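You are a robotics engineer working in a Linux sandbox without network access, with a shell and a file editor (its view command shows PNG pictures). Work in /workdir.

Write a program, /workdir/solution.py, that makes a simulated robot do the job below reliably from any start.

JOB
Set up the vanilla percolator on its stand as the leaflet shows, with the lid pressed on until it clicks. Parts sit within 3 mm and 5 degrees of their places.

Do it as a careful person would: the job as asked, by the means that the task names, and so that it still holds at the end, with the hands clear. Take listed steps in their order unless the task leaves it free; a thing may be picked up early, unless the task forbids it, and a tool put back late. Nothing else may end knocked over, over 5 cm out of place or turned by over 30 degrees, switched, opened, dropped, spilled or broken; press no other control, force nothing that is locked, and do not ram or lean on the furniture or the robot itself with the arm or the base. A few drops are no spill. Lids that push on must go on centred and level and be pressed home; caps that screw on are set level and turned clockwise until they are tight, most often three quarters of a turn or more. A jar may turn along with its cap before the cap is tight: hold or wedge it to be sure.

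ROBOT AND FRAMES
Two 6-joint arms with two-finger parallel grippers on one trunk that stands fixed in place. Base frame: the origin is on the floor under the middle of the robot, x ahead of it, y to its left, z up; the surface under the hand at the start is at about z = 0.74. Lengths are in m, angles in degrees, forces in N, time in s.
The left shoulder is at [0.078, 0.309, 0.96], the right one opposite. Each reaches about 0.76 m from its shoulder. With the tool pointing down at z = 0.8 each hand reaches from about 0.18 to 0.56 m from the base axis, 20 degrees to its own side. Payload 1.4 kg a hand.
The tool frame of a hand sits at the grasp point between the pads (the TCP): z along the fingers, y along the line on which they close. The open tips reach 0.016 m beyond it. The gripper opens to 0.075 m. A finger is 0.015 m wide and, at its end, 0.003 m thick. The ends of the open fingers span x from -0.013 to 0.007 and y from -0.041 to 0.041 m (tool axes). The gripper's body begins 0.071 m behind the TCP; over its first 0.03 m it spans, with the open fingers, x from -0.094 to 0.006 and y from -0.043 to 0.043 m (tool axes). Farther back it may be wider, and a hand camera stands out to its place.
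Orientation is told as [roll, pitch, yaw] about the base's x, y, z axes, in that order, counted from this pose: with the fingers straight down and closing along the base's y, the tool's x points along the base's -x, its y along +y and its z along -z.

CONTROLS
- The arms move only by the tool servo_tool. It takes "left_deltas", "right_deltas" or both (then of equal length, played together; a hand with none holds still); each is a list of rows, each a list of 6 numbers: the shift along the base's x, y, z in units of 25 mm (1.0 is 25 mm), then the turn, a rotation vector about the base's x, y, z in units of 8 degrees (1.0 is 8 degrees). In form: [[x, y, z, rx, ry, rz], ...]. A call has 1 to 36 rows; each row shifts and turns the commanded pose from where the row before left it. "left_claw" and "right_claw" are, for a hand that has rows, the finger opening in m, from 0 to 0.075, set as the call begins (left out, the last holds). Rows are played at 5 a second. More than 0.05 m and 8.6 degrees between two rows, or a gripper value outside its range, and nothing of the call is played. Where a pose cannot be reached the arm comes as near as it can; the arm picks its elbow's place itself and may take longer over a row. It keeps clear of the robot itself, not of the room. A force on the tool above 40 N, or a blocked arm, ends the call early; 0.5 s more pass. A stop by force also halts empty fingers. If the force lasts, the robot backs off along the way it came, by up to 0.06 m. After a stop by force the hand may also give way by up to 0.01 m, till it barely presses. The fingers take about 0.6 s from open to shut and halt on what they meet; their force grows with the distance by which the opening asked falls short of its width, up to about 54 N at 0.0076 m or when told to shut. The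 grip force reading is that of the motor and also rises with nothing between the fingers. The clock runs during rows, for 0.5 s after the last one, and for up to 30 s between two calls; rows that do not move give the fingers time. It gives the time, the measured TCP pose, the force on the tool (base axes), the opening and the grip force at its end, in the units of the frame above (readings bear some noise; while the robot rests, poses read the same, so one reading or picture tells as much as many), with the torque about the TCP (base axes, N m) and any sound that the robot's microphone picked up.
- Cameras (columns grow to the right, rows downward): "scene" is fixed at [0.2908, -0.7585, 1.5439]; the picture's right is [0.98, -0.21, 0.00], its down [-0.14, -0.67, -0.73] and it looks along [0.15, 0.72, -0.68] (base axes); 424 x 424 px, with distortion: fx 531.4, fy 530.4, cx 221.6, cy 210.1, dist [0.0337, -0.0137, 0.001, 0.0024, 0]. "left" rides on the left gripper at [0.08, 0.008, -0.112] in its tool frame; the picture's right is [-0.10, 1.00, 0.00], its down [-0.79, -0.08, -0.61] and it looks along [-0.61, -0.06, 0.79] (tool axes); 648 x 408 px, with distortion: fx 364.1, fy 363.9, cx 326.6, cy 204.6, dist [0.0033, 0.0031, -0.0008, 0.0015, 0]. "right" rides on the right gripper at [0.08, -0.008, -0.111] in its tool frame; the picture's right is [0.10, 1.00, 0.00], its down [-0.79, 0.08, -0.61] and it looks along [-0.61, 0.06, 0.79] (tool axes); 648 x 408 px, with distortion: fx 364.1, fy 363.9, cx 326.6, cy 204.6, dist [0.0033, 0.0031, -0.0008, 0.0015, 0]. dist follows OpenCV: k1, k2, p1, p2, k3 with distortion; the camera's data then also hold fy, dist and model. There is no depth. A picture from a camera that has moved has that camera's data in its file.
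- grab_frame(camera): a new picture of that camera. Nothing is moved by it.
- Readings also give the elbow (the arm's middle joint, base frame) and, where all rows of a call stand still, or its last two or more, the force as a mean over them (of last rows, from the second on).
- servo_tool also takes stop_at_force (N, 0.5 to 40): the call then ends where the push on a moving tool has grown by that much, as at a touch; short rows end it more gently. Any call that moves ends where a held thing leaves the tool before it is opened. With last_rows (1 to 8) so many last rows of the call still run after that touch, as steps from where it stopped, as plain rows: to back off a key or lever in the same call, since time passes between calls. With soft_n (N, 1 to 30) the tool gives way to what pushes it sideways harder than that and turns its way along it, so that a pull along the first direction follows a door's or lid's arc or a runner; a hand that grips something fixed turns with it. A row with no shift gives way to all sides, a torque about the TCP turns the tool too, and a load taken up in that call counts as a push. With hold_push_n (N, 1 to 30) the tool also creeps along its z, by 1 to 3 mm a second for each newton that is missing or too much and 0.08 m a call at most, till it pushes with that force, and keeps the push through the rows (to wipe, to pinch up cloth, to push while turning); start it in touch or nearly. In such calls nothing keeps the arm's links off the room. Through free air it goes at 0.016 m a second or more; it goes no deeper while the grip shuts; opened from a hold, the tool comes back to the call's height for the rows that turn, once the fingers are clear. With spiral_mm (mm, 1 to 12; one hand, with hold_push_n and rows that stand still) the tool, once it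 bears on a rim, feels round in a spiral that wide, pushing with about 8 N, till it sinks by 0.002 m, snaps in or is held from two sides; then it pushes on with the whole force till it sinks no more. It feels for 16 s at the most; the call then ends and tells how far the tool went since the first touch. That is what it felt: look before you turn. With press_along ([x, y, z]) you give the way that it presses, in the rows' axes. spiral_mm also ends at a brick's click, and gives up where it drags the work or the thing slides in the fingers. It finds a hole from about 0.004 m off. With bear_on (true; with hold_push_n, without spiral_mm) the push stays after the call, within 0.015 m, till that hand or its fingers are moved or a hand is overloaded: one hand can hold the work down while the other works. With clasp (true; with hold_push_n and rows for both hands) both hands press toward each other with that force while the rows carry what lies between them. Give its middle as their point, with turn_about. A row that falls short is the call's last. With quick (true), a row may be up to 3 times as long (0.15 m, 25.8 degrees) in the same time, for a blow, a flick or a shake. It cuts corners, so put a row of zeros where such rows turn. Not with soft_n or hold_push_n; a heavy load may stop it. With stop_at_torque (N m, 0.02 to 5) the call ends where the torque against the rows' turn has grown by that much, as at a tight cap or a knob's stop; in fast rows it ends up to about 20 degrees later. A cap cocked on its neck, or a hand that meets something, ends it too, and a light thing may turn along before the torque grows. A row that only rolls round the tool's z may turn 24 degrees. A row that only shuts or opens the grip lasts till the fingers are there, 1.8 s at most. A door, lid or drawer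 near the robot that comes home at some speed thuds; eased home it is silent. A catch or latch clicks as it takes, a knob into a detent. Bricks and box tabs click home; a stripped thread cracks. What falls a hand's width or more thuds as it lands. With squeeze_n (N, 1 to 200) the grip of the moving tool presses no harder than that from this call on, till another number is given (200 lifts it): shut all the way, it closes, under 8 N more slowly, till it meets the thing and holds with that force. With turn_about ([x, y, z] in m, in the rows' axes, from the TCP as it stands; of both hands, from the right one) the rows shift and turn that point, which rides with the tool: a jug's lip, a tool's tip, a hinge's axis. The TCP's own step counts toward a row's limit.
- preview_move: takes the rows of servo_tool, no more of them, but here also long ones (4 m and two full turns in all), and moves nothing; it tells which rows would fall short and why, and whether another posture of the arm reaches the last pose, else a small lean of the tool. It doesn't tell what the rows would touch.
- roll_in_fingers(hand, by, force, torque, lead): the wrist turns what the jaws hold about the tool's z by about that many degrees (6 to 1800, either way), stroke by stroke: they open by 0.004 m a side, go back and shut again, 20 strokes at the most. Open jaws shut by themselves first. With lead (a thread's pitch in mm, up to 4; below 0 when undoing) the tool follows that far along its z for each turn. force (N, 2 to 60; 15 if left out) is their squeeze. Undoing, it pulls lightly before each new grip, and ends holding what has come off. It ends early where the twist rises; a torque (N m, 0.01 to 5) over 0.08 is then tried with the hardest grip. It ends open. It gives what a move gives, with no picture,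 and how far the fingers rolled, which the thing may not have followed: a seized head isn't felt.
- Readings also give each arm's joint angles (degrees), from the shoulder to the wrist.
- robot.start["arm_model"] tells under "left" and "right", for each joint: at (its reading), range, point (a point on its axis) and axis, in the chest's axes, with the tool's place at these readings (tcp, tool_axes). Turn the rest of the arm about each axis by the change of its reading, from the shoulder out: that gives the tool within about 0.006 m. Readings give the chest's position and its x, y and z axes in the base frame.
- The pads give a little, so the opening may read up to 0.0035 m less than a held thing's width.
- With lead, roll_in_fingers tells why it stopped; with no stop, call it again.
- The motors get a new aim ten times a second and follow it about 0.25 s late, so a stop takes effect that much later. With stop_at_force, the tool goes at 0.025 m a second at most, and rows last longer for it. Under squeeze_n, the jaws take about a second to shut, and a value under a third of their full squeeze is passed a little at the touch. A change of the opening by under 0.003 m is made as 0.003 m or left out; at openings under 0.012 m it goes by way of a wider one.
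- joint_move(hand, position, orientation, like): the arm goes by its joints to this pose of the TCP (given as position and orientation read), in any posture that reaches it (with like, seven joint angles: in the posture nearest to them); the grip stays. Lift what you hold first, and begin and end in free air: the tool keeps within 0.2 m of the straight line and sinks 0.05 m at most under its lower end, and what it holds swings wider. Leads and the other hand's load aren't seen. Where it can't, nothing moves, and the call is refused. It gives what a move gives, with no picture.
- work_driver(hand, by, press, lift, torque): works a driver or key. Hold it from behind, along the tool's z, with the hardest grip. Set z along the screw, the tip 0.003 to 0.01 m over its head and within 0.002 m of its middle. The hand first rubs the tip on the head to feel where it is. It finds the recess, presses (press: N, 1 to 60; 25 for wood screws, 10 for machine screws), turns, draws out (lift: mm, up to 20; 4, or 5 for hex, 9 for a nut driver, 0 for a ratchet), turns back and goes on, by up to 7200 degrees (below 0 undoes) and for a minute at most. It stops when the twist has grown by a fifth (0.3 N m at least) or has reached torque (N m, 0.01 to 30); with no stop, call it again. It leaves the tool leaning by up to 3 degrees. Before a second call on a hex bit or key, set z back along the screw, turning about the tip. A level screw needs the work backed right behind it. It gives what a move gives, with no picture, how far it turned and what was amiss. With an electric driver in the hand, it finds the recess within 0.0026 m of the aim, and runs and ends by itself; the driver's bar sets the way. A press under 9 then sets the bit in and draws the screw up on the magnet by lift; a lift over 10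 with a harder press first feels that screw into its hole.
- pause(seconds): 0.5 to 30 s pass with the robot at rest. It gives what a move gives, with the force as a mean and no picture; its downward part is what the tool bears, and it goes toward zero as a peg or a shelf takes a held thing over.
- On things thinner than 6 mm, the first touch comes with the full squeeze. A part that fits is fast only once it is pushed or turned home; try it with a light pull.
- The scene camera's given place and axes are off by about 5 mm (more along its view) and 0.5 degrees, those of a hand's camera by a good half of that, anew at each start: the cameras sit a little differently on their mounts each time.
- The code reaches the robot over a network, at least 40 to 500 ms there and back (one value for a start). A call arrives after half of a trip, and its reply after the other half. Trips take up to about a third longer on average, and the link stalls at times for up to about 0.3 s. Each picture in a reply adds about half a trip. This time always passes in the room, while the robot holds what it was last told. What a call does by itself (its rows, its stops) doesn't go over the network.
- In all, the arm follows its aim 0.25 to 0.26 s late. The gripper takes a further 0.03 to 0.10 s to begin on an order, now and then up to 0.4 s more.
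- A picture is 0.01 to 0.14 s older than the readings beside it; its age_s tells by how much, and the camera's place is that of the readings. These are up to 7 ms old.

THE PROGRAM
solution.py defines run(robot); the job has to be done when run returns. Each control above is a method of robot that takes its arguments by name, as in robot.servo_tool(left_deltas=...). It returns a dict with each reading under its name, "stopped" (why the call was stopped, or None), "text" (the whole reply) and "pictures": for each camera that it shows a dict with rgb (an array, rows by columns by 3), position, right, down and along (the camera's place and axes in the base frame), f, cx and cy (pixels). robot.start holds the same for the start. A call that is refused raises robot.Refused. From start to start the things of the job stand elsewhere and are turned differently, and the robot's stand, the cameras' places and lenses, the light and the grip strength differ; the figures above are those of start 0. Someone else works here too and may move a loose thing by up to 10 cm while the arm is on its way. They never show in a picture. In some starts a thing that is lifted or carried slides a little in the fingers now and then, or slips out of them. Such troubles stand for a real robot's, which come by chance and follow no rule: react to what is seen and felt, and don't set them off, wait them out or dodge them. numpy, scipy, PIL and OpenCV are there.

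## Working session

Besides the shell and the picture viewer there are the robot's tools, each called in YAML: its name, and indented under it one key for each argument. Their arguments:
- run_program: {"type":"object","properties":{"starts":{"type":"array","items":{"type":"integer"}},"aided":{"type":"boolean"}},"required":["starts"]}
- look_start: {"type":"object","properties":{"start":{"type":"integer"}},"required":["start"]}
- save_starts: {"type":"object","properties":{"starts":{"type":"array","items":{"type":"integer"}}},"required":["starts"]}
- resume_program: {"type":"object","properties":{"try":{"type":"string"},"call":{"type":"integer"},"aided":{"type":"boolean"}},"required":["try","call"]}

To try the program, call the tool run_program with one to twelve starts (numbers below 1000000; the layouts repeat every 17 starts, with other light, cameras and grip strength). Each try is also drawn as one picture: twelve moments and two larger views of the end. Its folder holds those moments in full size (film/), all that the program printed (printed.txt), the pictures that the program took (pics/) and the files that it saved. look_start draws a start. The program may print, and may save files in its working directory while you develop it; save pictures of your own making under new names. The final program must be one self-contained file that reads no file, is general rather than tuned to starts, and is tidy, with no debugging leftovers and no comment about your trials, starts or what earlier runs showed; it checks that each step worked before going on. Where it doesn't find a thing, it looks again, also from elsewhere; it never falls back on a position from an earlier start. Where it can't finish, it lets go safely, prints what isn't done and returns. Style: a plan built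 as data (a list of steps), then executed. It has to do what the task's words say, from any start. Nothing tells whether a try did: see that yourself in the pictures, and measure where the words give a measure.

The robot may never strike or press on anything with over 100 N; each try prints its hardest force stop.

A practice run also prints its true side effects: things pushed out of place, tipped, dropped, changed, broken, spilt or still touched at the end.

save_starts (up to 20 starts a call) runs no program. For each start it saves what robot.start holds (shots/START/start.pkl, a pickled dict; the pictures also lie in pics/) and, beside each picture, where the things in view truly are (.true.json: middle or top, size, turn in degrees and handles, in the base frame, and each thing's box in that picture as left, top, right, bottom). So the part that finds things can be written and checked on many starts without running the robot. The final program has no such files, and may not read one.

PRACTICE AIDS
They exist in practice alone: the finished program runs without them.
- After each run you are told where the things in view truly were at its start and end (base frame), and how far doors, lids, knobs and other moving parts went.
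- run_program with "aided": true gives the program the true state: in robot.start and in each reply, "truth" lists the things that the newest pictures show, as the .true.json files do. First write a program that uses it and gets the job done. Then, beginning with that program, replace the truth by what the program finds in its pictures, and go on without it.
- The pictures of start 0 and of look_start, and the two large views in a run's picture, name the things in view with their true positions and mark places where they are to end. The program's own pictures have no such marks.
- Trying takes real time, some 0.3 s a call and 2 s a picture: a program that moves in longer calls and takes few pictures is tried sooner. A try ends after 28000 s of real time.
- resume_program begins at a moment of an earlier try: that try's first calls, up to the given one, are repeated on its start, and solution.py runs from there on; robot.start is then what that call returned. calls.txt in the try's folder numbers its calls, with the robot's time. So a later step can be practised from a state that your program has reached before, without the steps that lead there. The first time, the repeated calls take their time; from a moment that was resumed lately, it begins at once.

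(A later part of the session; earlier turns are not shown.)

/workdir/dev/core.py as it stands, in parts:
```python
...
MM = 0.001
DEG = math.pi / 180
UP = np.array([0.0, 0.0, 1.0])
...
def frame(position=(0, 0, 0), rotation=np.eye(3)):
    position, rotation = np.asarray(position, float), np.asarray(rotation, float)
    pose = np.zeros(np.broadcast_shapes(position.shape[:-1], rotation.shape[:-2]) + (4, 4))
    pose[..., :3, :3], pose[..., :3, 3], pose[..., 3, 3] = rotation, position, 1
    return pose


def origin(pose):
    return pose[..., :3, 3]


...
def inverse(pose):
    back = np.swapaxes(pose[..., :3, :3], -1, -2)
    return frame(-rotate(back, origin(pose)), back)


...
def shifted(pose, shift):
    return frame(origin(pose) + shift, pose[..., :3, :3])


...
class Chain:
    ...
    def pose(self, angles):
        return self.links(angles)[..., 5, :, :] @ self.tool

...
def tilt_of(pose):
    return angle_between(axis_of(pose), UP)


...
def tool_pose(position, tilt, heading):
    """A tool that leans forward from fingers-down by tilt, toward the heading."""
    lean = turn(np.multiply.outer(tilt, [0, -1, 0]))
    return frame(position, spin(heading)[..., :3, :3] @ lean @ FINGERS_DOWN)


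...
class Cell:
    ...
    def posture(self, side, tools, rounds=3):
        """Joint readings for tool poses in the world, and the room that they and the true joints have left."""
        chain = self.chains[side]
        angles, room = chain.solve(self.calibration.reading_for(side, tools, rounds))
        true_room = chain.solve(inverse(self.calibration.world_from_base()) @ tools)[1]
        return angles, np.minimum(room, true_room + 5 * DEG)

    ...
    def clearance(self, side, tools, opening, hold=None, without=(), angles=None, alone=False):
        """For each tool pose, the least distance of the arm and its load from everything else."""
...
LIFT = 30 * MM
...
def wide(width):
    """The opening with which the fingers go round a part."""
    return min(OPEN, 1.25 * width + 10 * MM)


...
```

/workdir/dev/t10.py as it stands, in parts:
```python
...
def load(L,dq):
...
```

```bash
cd /workdir; cat src/h_search.py src/b_chain.py src/d_models.py
```

```text
# ---------------------------------------------------------------- keeping track of the parts

SEARCH_ORDER = ("plate", "basket", "disc", "lid", "sieve", "body", "beaker")
# Where the left hand looks to see its half of the bench (x, y, distance in mm; elevation in degrees).
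LOOKOUTS = [(0, 0, 360, 48), (-140, 110, 290, 70), (-140, 320, 290, 70), (-30, 230, 310, 55),
            (60, 330, 310, 48), (90, 70, 300, 45)]
CLEAR, DIM = 0.53, 0.36


def look_at(cell, side, point, distance, elevation, **options):
    """A view of a point from well above the things on the bench, or None."""
    cell.park(other(side))
    with cell.warily():
        tool = cell.vantage(side, point, distance, elevation, **options)
        if tool is None or cell.route(side, tool) is None:
            return None
        cell.travel(side, tool, OPEN)
    view = cell.look(side)
    return view if view.placed else None


def sides_near(cell, point):
    return sorted(SIDES, key=lambda side: length(point - cell.shoulder(side)))


def bearing(view, point):
    return unit(point - origin(view.pose))


def track(name, pose, doubt, views, wider=None):
    """The fit of a part that ought to be near a pose, with a wider search if it is not."""
    fit = align(SHAPES[name], pose, doubt, views, [4, 4, 2.5, 2.5, 1.5, 1, 1])

    def judge(twists, reach):
        return weigh(name, nudged(pose, twists), views, reach)

    for room, enough in [(9 * doubt, 0.55)] + ([] if wider is None else [(wider, 0.45)]):
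        for twist in likely_twists(room, judge, (20, 12, 9, 6, 3), 600, 3) if fit.quality < enough else ():
            rival = align(SHAPES[name], pose, room, views, [4, 2.5, 2.5, 1.5, 1, 1],
                          (nudged(pose, twist), [view.pose for view in views]))
            if rival.quality > fit.quality + 0.05 and rival.matched.sum() > 0.8 * fit.matched.sum():
                fit = rival
    return fit


def convincing(fit):
    return fit.quality > CLEAR and fit.matched.sum() > 70 and (fit.cover > 0.3).sum() > 1


def recall(cell, name, views):
    """The fit of a lost part that is in its seat or where it was last seen after all, or None."""
    for pose in (cell.last_seen[name], seat_of(cell, name)) if name in cell.last_seen else ():
        near = facing(name, pose, views)[:3]
        fit = near and track(name, pose, about_middle(name, 2, 3), near)
        if fit and convincing(fit) and colour_match(name, fit.pose, near) > 0.5:
            return fit
    return None


def identify(cell, views):
    """Enters the missing parts that the views show clearly, and returns points where others may be."""
    hints = []
    for name in [name for name in SEARCH_ORDER if name in cell.missing()]:
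        for view in views:
            for shape, pose in [(RIG, WORLD)] + cell.things()[1:]:
                view.explain(shape, pose)
        fit = recall(cell, name, views) or spot(name, views, cell.things())
        if fit and convincing(fit):
            cell.places[name] = fit.pose
        elif fit and fit.quality > DIM:
            hints.append(middle_of(name, fit.pose))
    for view in views:
        view.cached.clear()
    return hints


def look_round(cell, point, views, count):
    """Adds views of a point, from other directions than the views so far."""
    for side in [sides_near(cell, point)[0]] * count + sides_near(cell, point)[1:]:
        apart = [bearing(view, point) for view in views if len(facing("disc", frame(point), [view]))]
        view = look_at(cell, side, point, 0.28, 58 * DEG, apart=apart[-3:]) if count else None
        if view:
            views.append(view)
            count -= 1


def survey(cell, varied):
    """Views of the whole bench."""
    views = []
    for side, sense in (("right", -1), ("left", 1)):
        for x, y, distance, elevation in LOOKOUTS:
            point = np.array([x, sense * y, 15]) * MM
            apart = [bearing(view, point) for view in views[-1:]] if varied else []
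            view = look_at(cell, side, point, distance * MM, elevation * DEG, apart=apart)
            views += [view] if view else []
    return views


def search(cell):
    """Looks for all missing parts: first where one was last seen, then all over the bench."""
    for attempt in range(4):
        if not cell.missing():
            return
        name, views = cell.missing()[0], []
        if attempt == 0 and name in cell.last_seen:
            point = middle_of(name, cell.last_seen[name])
            point[2] = origin(seat_of(cell, name))[2] if length(point[:2]) < 0.05 else 0.02
            look_round(cell, point, views, 2)
        else:
            views = survey(cell, varied=attempt == 2)
        for hint in identify(cell, views):
            if cell.missing():
                look_round(cell, hint, views, 2)
                identify(cell, views[-2:] + facing("disc", frame(hint), views[:-2])[:2])
    if cell.missing():
        raise Impasse(f"cannot find the {' and the '.join(cell.missing())}")


def refit(name, pose, views, shift=2.0, angle=3.0):
    widths = [8, 6, 4, 4, 2.5, 1.5, 1, 1] if shift > 2.5 else [4, 2.5, 2.5, 1.5, 1, 1]
    return align(SHAPES[name], pose, about_middle(name, shift, angle), views, widths)


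def review(cell, view):
    """Raises Trouble if the view shows that a loose part is no longer where it was."""
    for name in [name for name in cell.places if name not in cell.seated]:
        if facing(name, cell.places[name], [view]):
            fit = refit(name, cell.places[name], [view])
            if fit.cover[0] > 0.55 and fit.shown[0] > 40 and fit.quality < 0.3:
                cell.lose(name)
    if cell.missing():
        raise Trouble(f"the {cell.missing()[0]} has been moved")


def sight_rest(cell, name, views):
    """Measures a part that rests and returns its shift. It counts as lost if the views do not show it there."""
    fit = track(name, cell.places[name], about_middle(name, 1.5, 2), views)
    if fit.shown.sum() > 40 and fit.quality < 0.36:
        cell.lose(name)
        raise Trouble(f"the {name} is not where it was")
    shift = length(middle_of(name, fit.pose) - middle_of(name, cell.places[name]))
    cell.places[name] = fit.pose
    return shift


def sight_load(cell, side, views):
    """Measures how a part sits in the fingers. Tells whether the views showed it."""
    hold, tool = cell.holds[side], cell.tool(side)
    carry = np.kron(np.eye(2), hold.grip[:3, :3].T)
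    carry[:3, 3:] = -hold.grip[:3, :3].T @ skew(origin(hold.grip))
    fit = track(hold.name, tool @ hold.grip, carry @ spread([2, 1, 2], [1.5, 4, 1.5]) @ carry.T, views,
                carry @ spread([7, 1.5, 7], [3, 25, 3]) @ carry.T)
    if fit.quality < 0.38 or fit.matched.sum() < 25:
        return False
    hold.grip = inverse(tool) @ fit.pose
    return True


def check_ends(cell):
    """Looks along the axis of a lying basket to tell its filled end from its bottom."""
    pose, views = cell.places["basket"], []
    middle = middle_of("basket", pose)
    for side in sides_near(cell, middle):
        along = axis_of(pose) * np.sign(dot(axis_of(pose), middle - cell.shoulder(side)))
        for sense in (1, -1):
            view = look_at(cell, side, middle, 0.25, 42 * DEG, heading=math.atan2(*(sense * along)[1::-1]), pull=6)
            if view:
                review(cell, view)
                views.append(view)
                pose = refit("basket", pose, views).pose
                ways = pose, end_over_end("basket", pose)
                matches = [colour_match("basket", way, views) for way in ways]
                cell.places["basket"] = ways[np.argmax(matches)]
                if abs(matches[0] - matches[1]) > 0.2:
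                    return
# ---------------------------------------------------------------- arm kinematics

JOINTS = [0, 1, 3, 4, 5, 6]
FINGERS_DOWN = np.diag([-1.0, 1.0, -1.0])


class Chain:
    """An arm with a swivel, three parallel hinges and a two-axis wrist."""

    def __init__(self, start, side):
        model = start["arm_model"][side]
        chest = frame(start["chest position"], np.transpose(start["chest axes"]))
        self.at = np.radians(model["at"])[JOINTS]
        self.limits = np.radians(model["range"])[JOINTS]
        self.points = apply(chest, np.array(model["point"])[JOINTS])
        self.axes = unit(rotate(chest, np.array(model["axis"])[JOINTS]))
        self.tool = chest @ frame(model["tcp"], turn(turn_vector(np.transpose(model["tool_axes"]))))
        self.wrist = self.points[4] + self.axes[4] * dot(self.points[5] - self.points[4], self.axes[4])
        ahead = np.cross(self.axes[1], UP)
        self.ahead = unit(ahead * np.sign(dot(ahead, self.wrist - self.points[0])))

    def links(self, angles):
        """The motion of each link from where it is at the model's readings."""
        moves = hinge(self.points, self.axes * (angles - self.at)[..., None])
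        for joint in range(1, 6):
            moves[..., joint, :, :] = moves[..., joint - 1, :, :] @ moves[..., joint, :, :]
        return moves

    def pose(self, angles):
        return self.links(angles)[..., 5, :, :] @ self.tool

    def solve(self, pose):
        """Joint angles for a tool pose, and the room left to the nearest limit (below 0: no way)."""
        points, axes, normal = self.points, self.axes, self.axes[1]
        move = pose @ inverse(self.tool)
        swivel = angle_about(axes[0], self.ahead, point_at(move, self.wrist) - points[0])
        move = hinge(points[0], -np.multiply.outer(swivel, axes[0])) @ move
        roll_axis = rotate(move, axes[5])
        yaw_axis = unit(np.cross(normal, roll_axis)) * np.sign(dot(np.cross(normal, axes[5]), axes[4]))
        pitch = angle_about(normal, axes[4], yaw_axis)
        yaw = angle_about(yaw_axis, rotate(turn(np.multiply.outer(pitch, normal)), axes[5]), roll_axis)
        roll = angle_about(roll_axis, yaw_axis, rotate(move, axes[4]))

        plane = self.ahead + 1j * np.cross(normal, self.ahead)
        upper, fore = (points[2] - points[1]) @ plane, (points[3] - points[2]) @ plane
        span = (point_at(move, self.wrist) - points[1]) @ plane \
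            - np.exp(1j * pitch) * ((self.wrist - points[3]) @ plane)
        stretch = (abs(span) ** 2 - abs(upper) ** 2 - abs(fore) ** 2) / (2 * abs(upper * fore))
        bend, first_bend = np.arccos(np.clip(stretch, -1, 1)), np.angle(fore / upper)
        elbow = bend * np.sign(first_bend) - first_bend
        shoulder = np.angle(span / (upper + fore * np.exp(1j * elbow)))
        senses = np.sign(axes[1:4] @ normal)
        angles = self.at + np.stack([swivel, shoulder * senses[0], elbow * senses[1],
                                     (pitch - shoulder - elbow) * senses[2], yaw, roll], -1)
        middle = self.limits.mean(1)
        angles = middle + wrapped(angles - middle)
        room = np.minimum(angles - self.limits[:, 0], self.limits[:, 1] - angles).min(-1)
        return angles, np.minimum(room, np.where(stretch < 1, (bend - 12 * DEG) / 2, -stretch))
# ---------------------------------------------------------------- the kit, the bench and the hands
# The world frame is that of the stand: its origin lies under the ring's middle, on the board's top.

WORLD = np.eye(4)
TABLE_LEVEL = -8 * MM
POST = [(0, 16.5), (6.93, 16.5, "|"), (6.93, 85.4, "o"), (3.42, 85.4, "|"), (3.42, 100.2, "o"),
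        (1.5, 103.2, "o"), (0, 103.2)]
BOARD = slab(oblong(20, 280, 640, 11.1), -8, 0, drawn=[0], step=12 * MM)
STAND = [slab(oblong(0, 98.4, 148.4, 3), 0, 15.3, drawn=[15.3], step=7 * MM),
         slab(oblong(0, 99.8, 149.8, 3), 3.6, 14.3, drawn=[3.6], step=7 * MM),
         Lathe([(24.75, 16.5, "o"), (30, 16.5, "o"), (30, 20.8, "o"), (24.75, 20.8, "o")]),
         Lathe(POST, (0, 55.1, 0)), Lathe(POST, (0, -55.1, 0))]
LABEL = slab([(-102.9, 50.2), (-115.3, 50.2), (-115.3, -50.2), (-102.9, -50.2)], 0, 0.3,
             drawn=[0.3], step=7 * MM)
CUP = Lathe([(20, 0, "o|"), (20, 32, "o"), (16.5, 32, "o"), (16.5, 0)], (-50, 245.3, 0))
PEDESTAL = Lathe([(0, 0), (14, 0, "o"), (14, 7, "o"), (0, 7)], (70.5, -140.2, 0))
RAILS = [box((55, 105), (y - 3, y + 3), (0, 7)) for y in (165, 235)]
RIG = Shape(BOARD, LABEL, *STAND, CUP, PEDESTAL)
GROUND = Shape(BOARD, box((-400, 600), (-800, 800), (-60, -8)), PEDESTAL, *RAILS)
FIXTURES = Shape(*STAND, CUP)
NEIGHBOURS = Shape(
    Block([(x, y, z) for y in (-250, 270) for x, z in ((180, -8), (270, 265), (420, -8))]),  # leaflet
    Block([(x, y, -8) for x in (32, 150) for y in (412, 650)]
          + [(x, y, 45) for x in (58, 120) for y in (470, 600)]),  # the heap of cloth
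    box((-500, 500), (-900, -458), (100, 154)),  # side table
    box((-500, 500), (-900, -505), (-60, 228)))  # its frame and what stands on it

PLATE_OUTLINE = [(sense * x, sense * y) for sense in (1, -1) for x, y in
                 [(27.8, -4.7), (27.8, 4.7), (10.5, 61.7), (4.1, 66.8), (-4.1, 66.8), (-10.5, 61.7)]]
SHAPES = {
    "beaker": Shape(Lathe([(0, 0), (23.5, 0), (23.5, 1.7, "o|"), (24.1, 53), (24.35, 55.6, "o"),
                           (22.2, 55.6, "o"), (22.2, 2), (0, 2)], opaque=False), turned=True),
    "plate": Shape(slab(PLATE_OUTLINE, 0.4, 9.9, drawn=[0.4, 9.9],
                        bores=[(0, 0, 15.85), (0, 55, 3.85), (0, -55, 3.85)])),
    "body": Shape(Lathe([(0, 0), (3.3, 0, "|"), (15.4, 20, "o|"), (15.4, 30), (26, 30.4, "o"),
                         (26, 33, "o|"), (26, 77), (29, 77, "o"), (29, 79.3, "o"), (26, 79.3, "|"),
                         (26, 89.2, "o"), (23.2, 89.2, "o"), (23.2, 33), (0, 33)]), turned=True),
    "sieve": Shape(Lathe([(0, 0), (22.3, 0.3, "o"), (21.7, 3.9, "o"), (5.94, 3.9, "|"),
                          (5.94, 79.1, "o"), (2.66, 82.2, "o"), (0, 82.2)]), turned=True),
    "basket": Shape(Lathe([(6.5, 0, "o"), (22, 0, "o|"), (22, 63.9, "o"), (19.5, 63.9, "o"),
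                           (6.8, 63.5, "o")]), turned=True),
    "disc": Shape(Lathe([(6.45, 0, "o"), (22.15, 0, "o"), (22.15, 3, "o"), (12, 3.45, "o|"),
                         (12, 12.06, "o"), (6.45, 12.06, "o")]), turned=True),
    "lid": Shape(Lathe([(26.5, 0, "o"), (29.4, 0, "o|"), (29.4, 43.4, "o"), (8.4, 43.4, "|"),
                        (9.9, 57.3, "o"), (0, 57.3), (0, 40), (26.5, 40)]), turned=True),
}

# A finger's cross-sections along the tool's z: (z, front x, back x, inner y, outer y).
FINGER = np.array([(16, -5.6, 5.0, 0, 2.7), (8, -13.4, 5.1, 0, 4.2), (-5, -23, 5.2, 0, 6.2),
                   (-20, -39, 5.3, 1.5, 11), (-40, -55.7, 5.5, 2.4, 19.5), (-58, -88, 5.7, 2.9, 26.4),
                   (-71, -94, 5.7, 3, 34)])
OPEN = 75 * MM


def finger_lines(opening):
    """The edges of both fingers that the hand's own camera sees, as solids without a body."""
    z, front, back, inner, outer = FINGER[:-1].T
    lines = []
    for sense in (1, -1):
        inside, outside = sense * (opening / MM / 2 + np.array([inner, outer]))
        lines += [np.c_[back, outside, z], np.c_[front, inside, z],
                  [(back[0], inside[0], z[0]), (back[0], outside[0], z[0])],
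                  [(back[0], inside[0], z[0]), (front[0], inside[0], z[0])]]
    corners = [(x, y, z) for x in (-90, -80) for y in (-5, 5) for z in (-150, -140)]
    return Shape(Block(corners, lines, step=2.5 * MM))


@cache
def hand_shape(opening_mm):
    """What a hand hides, a little too large."""
    solids = [box((-96, 8), (-88, 88), (-110, -68)), box((-80, -8), (-35, 35), (-210, -110))]
    for sense in (1, -1):
        for sections in FINGER[:3], FINGER[2:]:
            solids.append(Block([(x, sense * (opening_mm / 2 + y), z + (z > 10))
                                 for z, front, back, inner, outer in sections
                                 for x in (front - 1.5, back + 0.5) for y in (inner - 0.3, outer + 1)]))
    return Shape(*solids)


@cache
def hand_cloud(opening_mm):
    """Points on a hand, and how much farther than the fingertips each has to stay from things."""
    points = []
    for z in np.r_[16:-20:-4, -20:-72:-8]:
        front, back, inner, outer = (np.interp(-z, -FINGER[:, 0], column) for column in FINGER.T[1:])
        for x in np.linspace(front, back, 2 + int((back - front) / (6 if z > -20 else 12))):
            points += [(x, sense * (opening_mm / 2 + y), z, max(0, -z) / 25)
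                       for sense in (1, -1) for y in (inner, outer)]
    span = max(45, opening_mm / 2 + 42)
    points += [(x, y, z, 5) for x in np.linspace(-94, 6, 7) for y in np.linspace(-span, span, 11)
               for z in (-73, -100) if z > -80 or abs(y) == span or x in (-94, 6)]
    points += [(-44, 0, z, 42) for z in (-125, -160, -195)]
    points += [(x, 0, -124, 10) for x in (15, 35, 55)]
    points += [(80 + 0.61 * back + 0.79 * out, y, -112 - 0.79 * back + 0.61 * out, 4.5)  # the camera
               for back in (-1, 12, 25) for out in (-13, 0, 13) for y in (-21, -7, 7, 21)]
    points = np.array(points) * MM
    return points[:, :3], points[:, 3]
```

```bash
cd /workdir; cat dev/t10.py; cat dev/t24.py; cat dev/state.py; cat dev/x4.py; cat build.py; cat dev/log.py
```

```text
"""offline plans: t10.py dq4 layout..."""
from core import *; import pickle,glob,sys,time,json
exec(open('/workdir/dev/state.py').read())
class R: start=None
def txt(n,m):
    T=inverse(m.hold.grip); al=angle_between(axis_of(T),-UP)/DEG*np.sign(-T[2,0])
    return '%s %s a%.0f h%.0f k%.0f c%.1f'%(n[:3],m.side[0],al,origin(T)[2]*1e3,length(turn_vector((m.grasp@m.hold.grip)[:3,:3]))/DEG,m.cost)
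def load(L,dq):
    if L==14:
        c=revive(R,sorted(glob.glob('/workdir/runs/016_start65/state_*.pkl'),key=lambda p:int(p.split('_')[-1][:-4]))[1],{'a':1})
        c.reply=pickle.load(open('/workdir/shots/14/start.pkl','rb'))
    else: c=pickle.load(open(glob.glob(f'/workdir/runs/01[01]_start{L+34}')[0]+'/cell.pkl','rb'))
    st=pickle.load(open(f'/workdir/shots/{L}/start.pkl','rb')); cal=Calibration(c.chains,c.calibration.mounts)
    t=[t for f in glob.glob(f'/workdir/shots/{L}/pics/*.true.json') for t in (lambda j:j if isinstance(j,list) else j['things'])(json.load(open(f))) if t['name']=='bridge plate'][0]
    cal.values[:2]=np.array(t['centre'][:2])-[.08,.2]-STAND_GUESS[:2]
    for s in SIDES: cal.values[cal.columns(s)[9]]=dq*DEG
    c.calibration=cal; c.seated=[]; c.mishaps=[]; c.last_seen={}
    return c
if __name__=='__main__':
  for a in sys.argv[2:]:
    c=load(int(a),float(sys.argv[1])); o=[]; t=time.time(); first=dict(c.places)
    for n in SEATS:
        B=seat_stances(c,n); m=best_move(Stances(c,n,c.places[n]),B)
        if m:
            if m.cost>2.5: o.append(txt(n,m))
        if not m or m.cost>7:
            now=c.places; c.places=first; m=best_relay(c,Stances(c,n,c.places[n]),B); c.places=now
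            o.append('RELAY '+(txt(n,m)+' to %s %s'%((middle_of(n,m.goal)*1e3).round(),axis_of(m.goal).round(1)) if m else n+' NONE'))
        c.places[n]=seat_of(c,n); c.seated.append(n)
    try: s,T,_=pressing_stance(c); o.append('press %s %.0f'%(s[0],angle_between(axis_of(T),-UP)/DEG))
    except Impasse: o.append('NO PRESS')
    print(int(a)%17,' | '.join(o),'%.0fs'%(time.time()-t),flush=True)
from t10 import *
np.set_printoptions(precision=0,suppress=True,linewidth=200)
n=sys.argv[1]
for L in map(int,sys.argv[3:]):
    c=load(L,float(sys.argv[2]))
    for k in SEATS:
        if k==n: break
        c.places[k]=seat_of(c,k); c.seated.append(k)
    A,B=Stances(c,n,c.places[n]),seat_stances(c,n); print('layout',L,origin(inverse(c.calibration.world_from_base()))*1e3,{k:origin(p)[:2]*1e3 for k,p in c.places.items() if k not in c.seated and length(origin(p)-origin(c.places[n]))<.25})
    for side in SIDES:
        for g,T in enumerate(grasps(n)[0]):
            lean=angle_between(axis_of(T),-UP)/DEG; t=''
            if lean>75: continue
            for S,rise in ((A,LIFT),(B,(SEATS[n].clear-SEATS[n].drop)*MM+HOVER)):
                tools=S.tools[g]; room=c.posture(side,np.array([tools,shifted(tools,UP*rise),backed(tools,APPROACH)]),1)[1]; i=room.min(0).argmax()
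                gap=c.clearance(side,tools[i:i+1],S.opening(grasps(n)[1][g]),without=[n],alone=True)
                t+=' | hd %.0f room %s gap %.0f c %.1f'%(math.atan2(*axis_of(tools[i])[1::-1])/DEG,np.maximum(room[:,i]/DEG,-9),gap[0]*1e3,S.best(side,g)[0]) if room.min(0).max()>-3*DEG else ' | -'
            if t.count('hd')==2 or (t.count('hd') and lean>40 and lean<55 and g%3==0): print(' ',side[0],'lean %.0f'%lean,t)
def state_of(c):
    return dict(cal={k:v for k,v in c.calibration.__dict__.items() if k!='chains'},chains={s:ch.__dict__ for s,ch in c.chains.items()},aims=c.aims,trims=c.trims,places=c.places,seated=c.seated,last_seen=c.last_seen,sounds=c.sounds,
        holds={s:h and h.__dict__ for s,h in c.holds.items()},fv={s:len(v) for s,v in c.finger_views.items()})
def revive(robot,path,reply=None):
    import pickle; d=pickle.load(open(path,'rb')); c=Cell.__new__(Cell); c.robot=robot; c.reply=reply or robot.start; c.sounds=[]; c.wary=False
    c.chains={s:Chain.__new__(Chain) for s in SIDES}
    for s in SIDES: c.chains[s].__dict__.update(d['chains'][s])
    c.calibration=Calibration.__new__(Calibration); c.calibration.__dict__.update(d['cal'],chains=c.chains)
    c.aims,c.trims,c.places,c.seated,c.last_seen=d['aims'],d['trims'],d['places'],d['seated'],d.get('last_seen',{}); c.sounds=d.get('sounds',[])
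    c.holds={s:h and Hold(**h) for s,h in d['holds'].items()}; c.finger_views={s:[None]*4 for s in SIDES}
    return c
import os
def _step(step):
    def action(c,*parts):
        log('=====',step.text); pickle.dump(state_of(c),open('state_%d.pkl'%c.robot.n,'wb')); step.action(c,*parts)
    return Step(step.text,action,step.parts)
for _n in ('take','set_down','check_ends','push'):
    def _w(f,n):
        def g(*a,**k): log('--',n); return f(*a,**k)
        return g
    G[_n]=_w(G[_n],_n)
wrap(G,'best_relay',lambda m,c,a,b:log('RELAY',a.name,m and '%s cost %.1f to %s'%(m.side,m.cost,pose_txt(m.goal))))
print=lambda *a,_p=print:(log('PRINT',*a),_p(*a))
def run(robot):
    robot=Recorder(robot); plan=[_step(s) for s in PLAN]
    if os.path.exists('/workdir/dev/resume.txt'):
        path,first=open('/workdir/dev/resume.txt').read().split(); c=revive(robot,path); plan=plan[int(first):]
    else: c=Cell(robot)
    CELL[0]=c
    try:
        left=execute(c,plan); withdraw(c)
        print('LEFT' if left else 'DONE',[s.text for s in left[:1]],round(time.time()-_T0),round(time.process_time()))
    except Exception:
        log(traceback.format_exc()); print(traceback.format_exc()[-400:])
"""python3 build.py [tail]: concatenates src/*.py into dev/core.py, and into solution.py (with a dev tail if one is named)"""
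import glob,sys
text='\n\n'.join(open(f).read() for f in sorted(glob.glob('/workdir/src/*.py')))
open('/workdir/dev/core.py','w').write(text)
if len(sys.argv)>1:
    open('/workdir/solution.py','w').write(text if sys.argv[1]=='final' else text+'\n\n'+''.join(open(f'/workdir/dev/{t}.py').read()+'\n' for t in sys.argv[1:]))
_log=open('log.txt','w'); _T0=time.time()
def log(*a):
    _log.write(' '.join(str(x) for x in a)+'\n'); _log.flush()
def mm(v,k=1): return np.array2string(np.asarray(v)*1e3,precision=k,suppress_small=True,floatmode='fixed',separator=' ').replace('  ',' ')
def pose_txt(p): return '%s tilt %.1f'%(mm(origin(p)),tilt_of(p)/DEG)
def wrap(owner,name,after):
    f=owner[name] if isinstance(owner,dict) else getattr(owner,name)
    def g(*a,**k):
        r=f(*a,**k); after(r,*a,**k); return r
    owner.__setitem__(name,g) if isinstance(owner,dict) else setattr(owner,name,g)
G=globals(); CELL=[None]
def _play(self,side,aims,opening=None,_f=Cell.play,**o):
    CELL[0]=self; who=sys._getframe(1).f_code.co_name; who=who if who!='glide' else sys._getframe(2).f_code.co_name
    try: _f(self,side,aims,opening,**o)
    finally:
        r=self.reply; h=self.holds[side]; T=self.tool(side); extra=[l for l in r['text'].splitlines() if ':' in l and not l.startswith(('left','right','time','chest','stop'))]
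        log('#%d t%.0f %s %s n%d'%(self.robot.n,r['time'],side[0],who,len(aims)),(h.name+' '+pose_txt(T@h.grip)) if h else mm(origin(T)),'lag',mm(origin(self.reading(side))-origin(self.aims[side])),'F',r[side+'_wrist_force'],'w%.1f'%(self.opening(side)*1e3),'STOP '+str(r['stopped']) if r['stopped'] else '',*extra)
Cell.play=_play
_fits=open('fits.pkl','wb')
def _track(fit,name,pose,doubt,views,*_):
    who=sys._getframe(2).f_code.co_name
    if not views: return
    log('  #%d %s %s q%.2f m%s/%s'%(CELL[0].robot.n,who,name,fit.quality,fit.matched.round().astype(int),fit.shown),pose_txt(fit.pose),'moved',mm(origin(fit.pose)-origin(pose)),'%.1fdeg'%(angle_between(axis_of(pose),axis_of(fit.pose))/DEG),truth_txt(name,fit.pose))
    pickle.dump((CELL[0].robot.n,who,name,fit.pose,fit.cameras,[dict(v.__dict__,cached={},explained=[],rgb=cv2.imencode('.jpg',v.rgb,[1,95])[1],hand=(round(CELL[0].opening(v.side)/MM),v.hand[1]),blockers=[(key_of(s),p) for s,p in v.blockers]) for v in views]),_fits); _fits.flush()
def key_of(s):
    for k,v in SHAPES.items():
        if v is s: return k
    return 'FIXTURES' if s is FIXTURES else next(k for k in range(80) if hand_shape(k) is s)
NAMES={'beaker':'receiving beaker','plate':'bridge plate','body':'percolator body','sieve':'stemmed sieve','basket':'vanilla basket','disc':'spreader disc','lid':'percolator lid'}
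STAND_AT=[None]
def truth_txt(name,pose):
    R=CELL[0].robot; t=R.truth.get(NAMES[name])
    if STAND_AT[0] is None and 'bridge plate' in R.truth: c=R.truth['bridge plate']['centre']; STAND_AT[0]=np.array([c[0]-.08,c[1]-.2,.748])
    if not t or t['call']<R.n-1 or STAND_AT[0] is None: return ''
    return 'ERR '+mm(middle_of(name,pose)-(np.array(t['centre'])-STAND_AT[0]))+' truetilt %s'%t['tilt']
wrap(G,'track',_track)
wrap(G,'best_move',lambda m,a,b,*x:x or log('move',a.name,m and '%s a%.0f cost %.1f'%(m.side,angle_between(axis_of(inverse(m.hold.grip)),-UP)/DEG,m.cost)))
wrap(G,'identify',lambda h,cell,views:log('identify',len(views),'missing',cell.missing(),'hints',[mm(x,0) for x in h],{k:pose_txt(p) for k,p in cell.places.items() if k not in cell.seated}))
def _tr(self,*a): Exception.__init__(self,*a); log('TROUBLE',*a)
Trouble.__init__=_tr
```

```bash
cd /workdir; export OMP_NUM_THREADS=1 OPENBLAS_NUM_THREADS=1
sed -i 's/c.sounds=\[\]; c.wary=False/c.sounds=[]; c.wary=False; c.mishaps=[]/' dev/state.py
sed -i 's/S.opening(grasps(n)\[1\]\[g\])/S.openings[g]/' dev/t24.py
cd dev; sed -i 's/ or (t.count(.hd.) and lean>40 and lean<55 and g%3==0)/ or t.count("hd")/' t24.py; python3 t24.py disc 0 5; python3 t24.py disc -3 5; python3 - <<'E'
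import pickle,numpy as np
st=pickle.load(open('/workdir/shots/5/start.pkl','rb'))
print(st['arm_model']['left'])
E
```

```text
layout 5 [560.  10. 748.] {'disc': array([141.,  11.])}
  l lean 45  | - | hd -90 room [7. 6. 7.] gap 2 c 3.6
  l lean 38  | - | hd -30 room [15. 11. 18.] gap 3 c 1.2
  l lean 45  | - | hd -30 room [24. 21. 27.] gap 3 c 1.1
  l lean 52  | hd -22 room [ 7.  7. 19.] gap -13 c inf | hd -30 room [30. 28. 34.] gap 3 c 1.1
  l lean 60  | hd -22 room [15. 15. 25.] gap -15 c inf | hd -30 room [36. 34. 40.] gap 3 c 1.1
  l lean 68  | hd -22 room [19. 20. 29.] gap -30 c inf | hd -30 room [40. 39. 45.] gap 3 c 1.1
  l lean 75  | hd -22 room [22. 23. 31.] gap -43 c inf | hd -30 room [44. 42. 49.] gap 3 c 1.2
  r lean 45  | - | hd 90 room [4. 4. 6.] gap 2 c 4.2
  r lean 38  | - | hd -20 room [-3. -3.  0.] gap 2 c inf
  r lean 38  | - | hd 30 room [12.  7. 15.] gap 3 c 2.0
  r lean 45  | - | hd 30 room [22. 19. 25.] gap 3 c 1.1
  r lean 52  | - | hd 30 room [28. 26. 32.] gap 3 c 1.1
  r lean 60  | hd 28 room [ 8.  9. 21.] gap -19 c inf | hd 30 room [34. 32. 39.] gap 3 c 1.1
  r lean 68  | hd 28 room [14. 15. 25.] gap -29 c inf | hd 30 room [38. 37. 44.] gap 3 c 1.1
  r lean 75  | hd 28 room [17. 19. 28.] gap -44 c inf | hd 30 room [42. 41. 48.] gap 3 c 1.2
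layout 5 [560.  10. 748.] {'disc': array([141.,  11.])}
  l lean 45  | - | hd 30 room [6. 1. 3.] gap 2 c inf
  l lean 38  | - | hd -30 room [13.  8. 15.] gap 3 c 1.8
  l lean 45  | - | hd -30 room [22. 19. 25.] gap 3 c 1.1
  l lean 52  | hd -22 room [-2. -2. 16.] gap -13 c inf | hd -30 room [29. 26. 33.] gap 3 c 1.1
  l lean 60  | hd -22 room [11. 12. 23.] gap -11 c inf | hd -30 room [34. 32. 39.] gap 3 c 1.1
  l lean 68  | hd -22 room [16. 17. 27.] gap -30 c inf | hd -30 room [39. 37. 44.] gap 3 c 1.1
  l lean 75  | hd -22 room [19. 21. 29.] gap -43 c inf | hd -30 room [42. 41. 48.] gap 3 c 1.2
  r lean 38  | - | hd 30 room [ 9.  3. 13.] gap 3 c inf
  r lean 45  | - | hd 30 room [19. 16. 23.] gap 3 c 1.1
  r lean 52  | - | hd 30 room [27. 24. 31.] gap 3 c 1.1
  r lean 60  | hd 28 room [ 2.  3. 18.] gap -15 c inf | hd 30 room [32. 31. 37.] gap 3 c 1.1
  r lean 68  | hd 28 room [10. 12. 23.] gap -29 c inf | hd 30 room [37. 36. 42.] gap 3 c 1.1
  r lean 75  | hd 28 room [14. 16. 26.] gap -44 c inf | hd 30 room [41. 40. 46.] gap 3 c 1.2
{'at': [-31.55, 5.34, 0.0, 101.15, 73.11, 90.6, -31.57], 'range': [[-148.0, 173.0], [-88.0, 118.0], [0.0, 0.0], [2.0, 175.0], [-88.0, 88.0], [2.0, 178.0], [-118.0, 118.0]], 'point': [[0.06, 0.3, -0.0409], [0.0771, 0.3104, 0.0], [0.0771, 0.3104, 0.0], [0.098, 0.3233, 0.2629], [0.3127, 0.4551, 0.2508], [0.3468, 0.4761, 0.1771], [0.3131, 0.4559, 0.1415]], 'axis': [[0.0, 0.0, -1.0], [-0.5232, 0.8522, 0.0], [0.0, 0.0, 0.0], [-0.5232, 0.8522, 0.0], [-0.5232, 0.8522, 0.0], [0.8522, 0.5232, 0.0069], [-0.0004, -0.0126, 0.9999]], 'slides': [False, False, False, False, False, False, False], 'tcp': [0.2692, 0.4575, 0.0105], 'tool_axes': [[-1.0, 0.0004, -0.0004], [0.0004, 0.9999, 0.0126], [0.0004, 0.0126, -0.9999]]}
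```

View /workdir/shots/5/pics/000_scene.png

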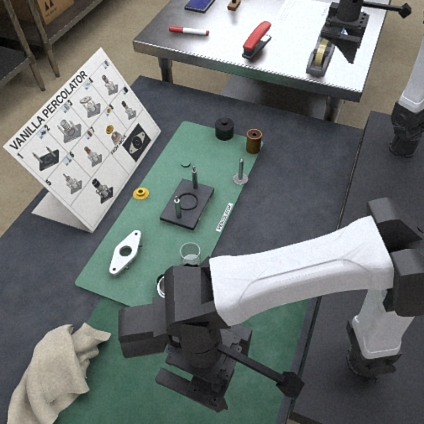

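```bash
cd /workdir/dev; export OMP_NUM_THREADS=1 OPENBLAS_NUM_THREADS=1
cat > t25.py <<'E'
from t10 import *
np.set_printoptions(precision=0,suppress=True,linewidth=220)
for dq in map(float,sys.argv[1:]):
    c=load(5,dq); pose=c.places['disc']; print('dq',dq,origin(pose)*1e3,tilt_of(pose)/DEG)
    heads=np.arange(-70,1,5)
    print('      ',' '.join('%8d'%h for h in heads))
    for low,reach in((4.7,10),(6.5,12)):
      for lean in np.arange(45,61,2.5):
        l=lean*DEG; height=low+(16-reach)*math.cos(l)+5*math.sin(l)
        tools=pose@frame([0,0,0],inverse(pose)[:3,:3])@np.array([tool_pose(UP*height*MM,l,h*DEG) for h in heads])@frame(-UP*reach*MM)
        room=c.posture('left',np.array([tools,shifted(tools,UP*LIFT)]),1)[1].min(0)
        gap=c.clearance('left',tools,wide(.024),without=['disc'],alone=True)
        print('%2d %4.1f'%(reach,lean),' '.join('%4.0f/%3.0f'%(max(r/DEG,-9),g*1e3) for r,g in zip(room,gap)))
E
python3 t25.py 0 -3
```

```text
dq 0.0 [141.  11.  -0.] 0.6575293454724023
            -70      -65      -60      -55      -50      -45      -40      -35      -30      -25      -20      -15      -10       -5        0
10 45.0   -9/  5   -9/  5   -9/  5   -9/  5   -9/  5   -9/  5   -9/  5   -9/  5   -9/ -1   -9/ -9   -9/ -9   -9/ -9   -9/ -9   -9/ -2   -9/  3
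10 47.5   -9/ -1   -9/ -1   -9/ -1   -9/ -1   -9/ -0   -9/  5   -9/  5   -9/  2   -9/ -1   -9/ -9   -9/ -9   -9/ -9   -9/ -9   -9/ -4   -9/ -3
10 50.0   -9/ -7   -9/ -7   -9/ -7   -9/ -7   -9/  0   -9/  5   -9/  5   -9/ -3   -9/ -4   -2/ -9   -2/ -9   -9/ -9   -9/ -9   -9/ -5   -9/ -5
10 52.5   -9/ -9   -9/ -9   -9/ -9   -9/ -9   -9/  0   -9/  5    0/  5    3/ -4    5/-11    5/-11    5/-11    4/-11    2/-11   -2/-11   -9/-11
10 55.0   -9/ -8   -9/ -8   -9/ -8   -9/ -7   -9/ -2    3/ -2    6/ -2    8/ -4    9/ -9    9/ -9    9/ -9    8/ -9    7/ -9    5/ -9    1/ -9
10 57.5   -9/ -9   -9/ -9   -9/ -9   -9/ -9    3/ -8    7/ -8    9/ -8   11/ -8   12/-11   12/-13   12/-13   11/-13   10/-13    8/-13    6/-13
10 60.0   -9/-10   -9/-10   -9/-10    2/ -9    7/ -9   10/ -9   12/ -9   13/ -9   14/ -9   14/ -9   14/-10   14/-11   13/ -9   11/ -9    9/ -9
12 45.0   -9/  6   -9/  6   -9/  6   -9/  6   -9/  6   -9/  6   -9/  6   -9/  6   -9/ -1   -9/ -9   -9/ -8   -9/ -8   -9/ -9   -9/ -2   -9/  5
12 47.5   -9/  1   -9/  1   -9/  1   -9/  1   -9/  1   -9/  6   -9/  6   -9/  4   -9/ -1   -9/ -9   -9/ -9   -9/ -9   -9/ -9   -9/ -2   -9/ -1
12 50.0   -9/ -5   -9/ -5   -9/ -5   -9/ -5   -9/  1   -9/  6   -9/  6   -9/ -2   -1/ -3   -0/ -8   -0/ -8   -2/ -8   -9/ -8   -9/ -6   -9/ -6
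12 52.5   -9/-11   -9/-11   -9/-11   -9/-11   -9/  1   -9/  6    2/  6    4/ -3    6/ -9    6/ -9    6/ -9    5/ -9    3/ -9   -0/ -9   -9/ -9
12 55.0   -9/ -7   -9/ -6   -9/ -6   -9/ -6   -2/ -0    4/ -0    7/ -0    8/ -3    9/-11   10/-11   10/-11    9/-11    8/-11    6/-11    2/-11
12 57.5   -9/-11   -9/-11   -9/-11   -9/-11    4/ -8    8/ -8   10/ -8   11/ -8   12/ -9   13/-11   13/-11   12/-11   11/-11    9/-11    6/-11
12 60.0   -9/ -9   -9/ -9   -9/ -9    3/ -7    8/ -7   10/ -7   12/ -7   14/ -7   15/-11   15/-11   15/-11   14/-11   13/-11   12/-11    9/-11
dq -3.0 [141.  11.  -0.] 0.6575293454724023
            -70      -65      -60      -55      -50      -45      -40      -35      -30      -25      -20      -15      -10       -5        0
10 45.0   -9/  5   -9/  5   -9/  5   -9/  5   -9/  5   -9/  5   -9/  5   -9/  5   -9/ -1   -9/ -9   -9/ -9   -9/ -9   -9/ -9   -9/ -2   -9/  3
10 47.5   -9/ -1   -9/ -1   -9/ -1   -9/ -1   -9/ -0   -9/  5   -9/  5   -9/  2   -9/ -1   -9/ -9   -9/ -9   -9/ -9   -9/ -9   -9/ -4   -9/ -3
10 50.0   -9/ -7   -9/ -7   -9/ -7   -9/ -7   -9/  0   -9/  5   -9/  5   -9/ -3   -9/ -4   -9/ -9   -9/ -9   -9/ -9   -9/ -9   -9/ -5   -9/ -5
10 52.5   -9/ -9   -9/ -9   -9/ -9   -9/ -9   -9/  0   -9/  5   -9/  5   -9/ -4   -9/-11   -9/-11   -9/-11   -9/-11   -9/-11   -9/-11   -9/-11
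10 55.0   -9/ -8   -9/ -8   -9/ -8   -9/ -7   -9/ -2   -9/ -2   -9/ -2    1/ -4    3/ -9    3/ -9    3/ -9    2/ -9   -0/ -9   -9/ -9   -9/ -9
10 57.5   -9/ -9   -9/ -9   -9/ -9   -9/ -9   -9/ -8   -1/ -8    3/ -8    6/ -8    7/-11    8/-13    7/-13    7/-13    5/-13    2/-13   -9/-13
10 60.0   -9/-10   -9/-10   -9/-10   -9/ -9   -2/ -9    4/ -9    7/ -9    9/ -9   10/ -9   10/ -9   10/-10   10/-11    8/ -9    6/ -9    3/ -9
12 45.0   -9/  6   -9/  6   -9/  6   -9/  6   -9/  6   -9/  6   -9/  6   -9/  6   -9/ -1   -9/ -9   -9/ -8   -9/ -8   -9/ -9   -9/ -2   -9/  5
12 47.5   -9/  1   -9/  1   -9/  1   -9/  1   -9/  1   -9/  6   -9/  6   -9/  4   -9/ -1   -9/ -9   -9/ -9   -9/ -9   -9/ -9   -9/ -2   -9/ -1
12 50.0   -9/ -5   -9/ -5   -9/ -5   -9/ -5   -9/  1   -9/  6   -9/  6   -9/ -2   -9/ -3   -9/ -8   -9/ -8   -9/ -8   -9/ -8   -9/ -6   -9/ -6
12 52.5   -9/-11   -9/-11   -9/-11   -9/-11   -9/  1   -9/  6   -9/  6   -9/ -3   -9/ -9   -3/ -9   -4/ -9   -9/ -9   -9/ -9   -9/ -9   -9/ -9
12 55.0   -9/ -7   -9/ -6   -9/ -6   -9/ -6   -9/ -0   -9/ -0   -2/ -0    2/ -3    4/-11    5/-11    4/-11    3/-11    1/-11   -5/-11   -9/-11
12 57.5   -9/-11   -9/-11   -9/-11   -9/-11   -9/ -8    0/ -8    4/ -8    7/ -8    8/ -9    8/-11    8/-11    8/-11    6/-11    4/-11   -2/-11
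12 60.0   -9/ -9   -9/ -9   -9/ -9   -9/ -7    0/ -7    5/ -7    8/ -7   10/ -7   11/-11   11/-11   11/-11   10/-11    9/-11    7/-11    4/-11
```

```bash
cd /workdir; cat src/a_geom.py | sed -n 1,141p; cat dev/rec.py; cat dev/lg.sh
```

```text
import math
from collections import Counter
from collections.abc import Callable
from contextlib import contextmanager
from dataclasses import dataclass
from functools import cache

import cv2
import numpy as np
from scipy.spatial import ConvexHull
from scipy.spatial.transform import Rotation

MM = 0.001
DEG = math.pi / 180
UP = np.array([0.0, 0.0, 1.0])


# ---------------------------------------------------------------- rigid motions
# Poses are 4 x 4 matrices. The helpers also take stacks of them.

def length(v):
    return np.linalg.norm(v, axis=-1)


def unit(v):
    v = np.asarray(v, float)
    return v / np.maximum(length(v), 1e-12)[..., None]


def dot(a, b):
    return (a * b).sum(-1)


def from_segment(points, a, b):
    """The distances of points from the straight line between a and b."""
    share = np.clip(dot(points - a, b - a) / dot(b - a, b - a), 0, 1)
    return length(points - a - share[..., None] * (b - a))


def skew(v):
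    return np.cross(np.eye(3), np.asarray(v, float)[..., None, :])


def turn(vector):
    """Rotation matrix of a rotation vector in radians."""
    vector = np.asarray(vector, float)
    angle, cross = length(vector)[..., None, None], skew(unit(vector))
    return np.eye(3) + np.sin(angle) * cross + (1 - np.cos(angle)) * cross @ cross


def turn_vector(matrix):
    return Rotation.from_matrix(matrix).as_rotvec()


def frame(position=(0, 0, 0), rotation=np.eye(3)):
    position, rotation = np.asarray(position, float), np.asarray(rotation, float)
    pose = np.zeros(np.broadcast_shapes(position.shape[:-1], rotation.shape[:-2]) + (4, 4))
    pose[..., :3, :3], pose[..., :3, 3], pose[..., 3, 3] = rotation, position, 1
    return pose


def origin(pose):
    return pose[..., :3, 3]


def axis_of(pose):
    return pose[..., :3, 2]


def rotate(matrix, vector):
    return (matrix[..., :3, :3] @ np.asarray(vector, float)[..., None])[..., 0]


def inverse(pose):
    back = np.swapaxes(pose[..., :3, :3], -1, -2)
    return frame(-rotate(back, origin(pose)), back)


def apply(pose, points):
    """A list of points carried by a pose, or by each pose of a stack."""
    return points @ np.swapaxes(pose[..., :3, :3], -1, -2) + pose[..., None, :3, 3]


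def point_at(pose, point):
    return rotate(pose, point) + origin(pose)


def shifted(pose, shift):
    return frame(origin(pose) + shift, pose[..., :3, :3])


def spin(angle):
    """The motion that turns about the z axis."""
    return frame(rotation=turn(np.multiply.outer(angle, UP)))


def hinge(point, vector):
    """The motion that turns by a rotation vector about a point."""
    rotation = turn(vector)
    return frame(point - rotate(rotation, point), rotation)


def nudged(pose, twist):
    """The pose after a small shift and turn, both in its own axes."""
    return pose @ frame(twist[..., :3], turn(twist[..., 3:]))


def twist_between(a, b):
    step = inverse(a) @ b
    return np.concatenate([origin(step), turn_vector(step[..., :3, :3])], -1)


def between(a, b, share):
    return nudged(a, np.multiply.outer(share, twist_between(a, b)))


def least_turn(a, b):
    """The smallest rotation that takes direction a to direction b."""
    a, b = unit(a), unit(b)
    axis = np.cross(a, b)
    if length(axis) < 1e-9:
        axis = np.cross(a, np.eye(3)[np.argmin(np.abs(a))])
    return turn(unit(axis) * angle_between(a, b))


def angle_between(a, b):
    return np.arccos(np.clip(dot(unit(a), unit(b)), -1, 1))


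def angle_about(axis, a, b):
    """The angle by which a has to turn about the axis to point like b."""
    return np.arctan2(dot(np.cross(a, b), axis), dot(a, b) - dot(a, axis) * dot(b, axis))


def wrapped(angle):
    return (angle + math.pi) % (2 * math.pi) - math.pi


def spread(shift, angle):
    """Covariance of a twist from its standard deviations in mm and degrees."""
    return np.diag(np.r_[np.broadcast_to(shift, 3) * MM, np.broadcast_to(angle, 3) * DEG] ** 2)
import pickle,time,sys,traceback
class Recorder:
    "logs every reply, so that a try can be replayed offline"
    def __init__(s,robot):
        s.r=robot; s.start=robot.start; s.Refused=robot.Refused; s.f=open('rec.pkl','wb'); s.put('start',{},robot.start); s.n=0; s.truth={}; s.note(robot.start)
    def put(s,name,k,r): pickle.dump((name,k,r),s.f); s.f.flush()
    def note(s,r):
        for t in r.get('truth') or []: s.truth[t['name']]=dict(t,call=s.n)
    def __getattr__(s,name):
        def call(**k):
            s.n+=1; r=getattr(s.r,name)(**k); s.put(name,k,r); s.note(r); return r
        return call
#!/bin/bash
# lg.sh run pattern before after [count]
grep -m ${5:-1} -B$3 -A$4 -- "$2" /workdir/runs/$1/log.txt | sed 's/truetilt/tt/; s/ \+/ /g; s/\[ /[/g; s/moved/mv/' | cut -c1-${W:-175}
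```

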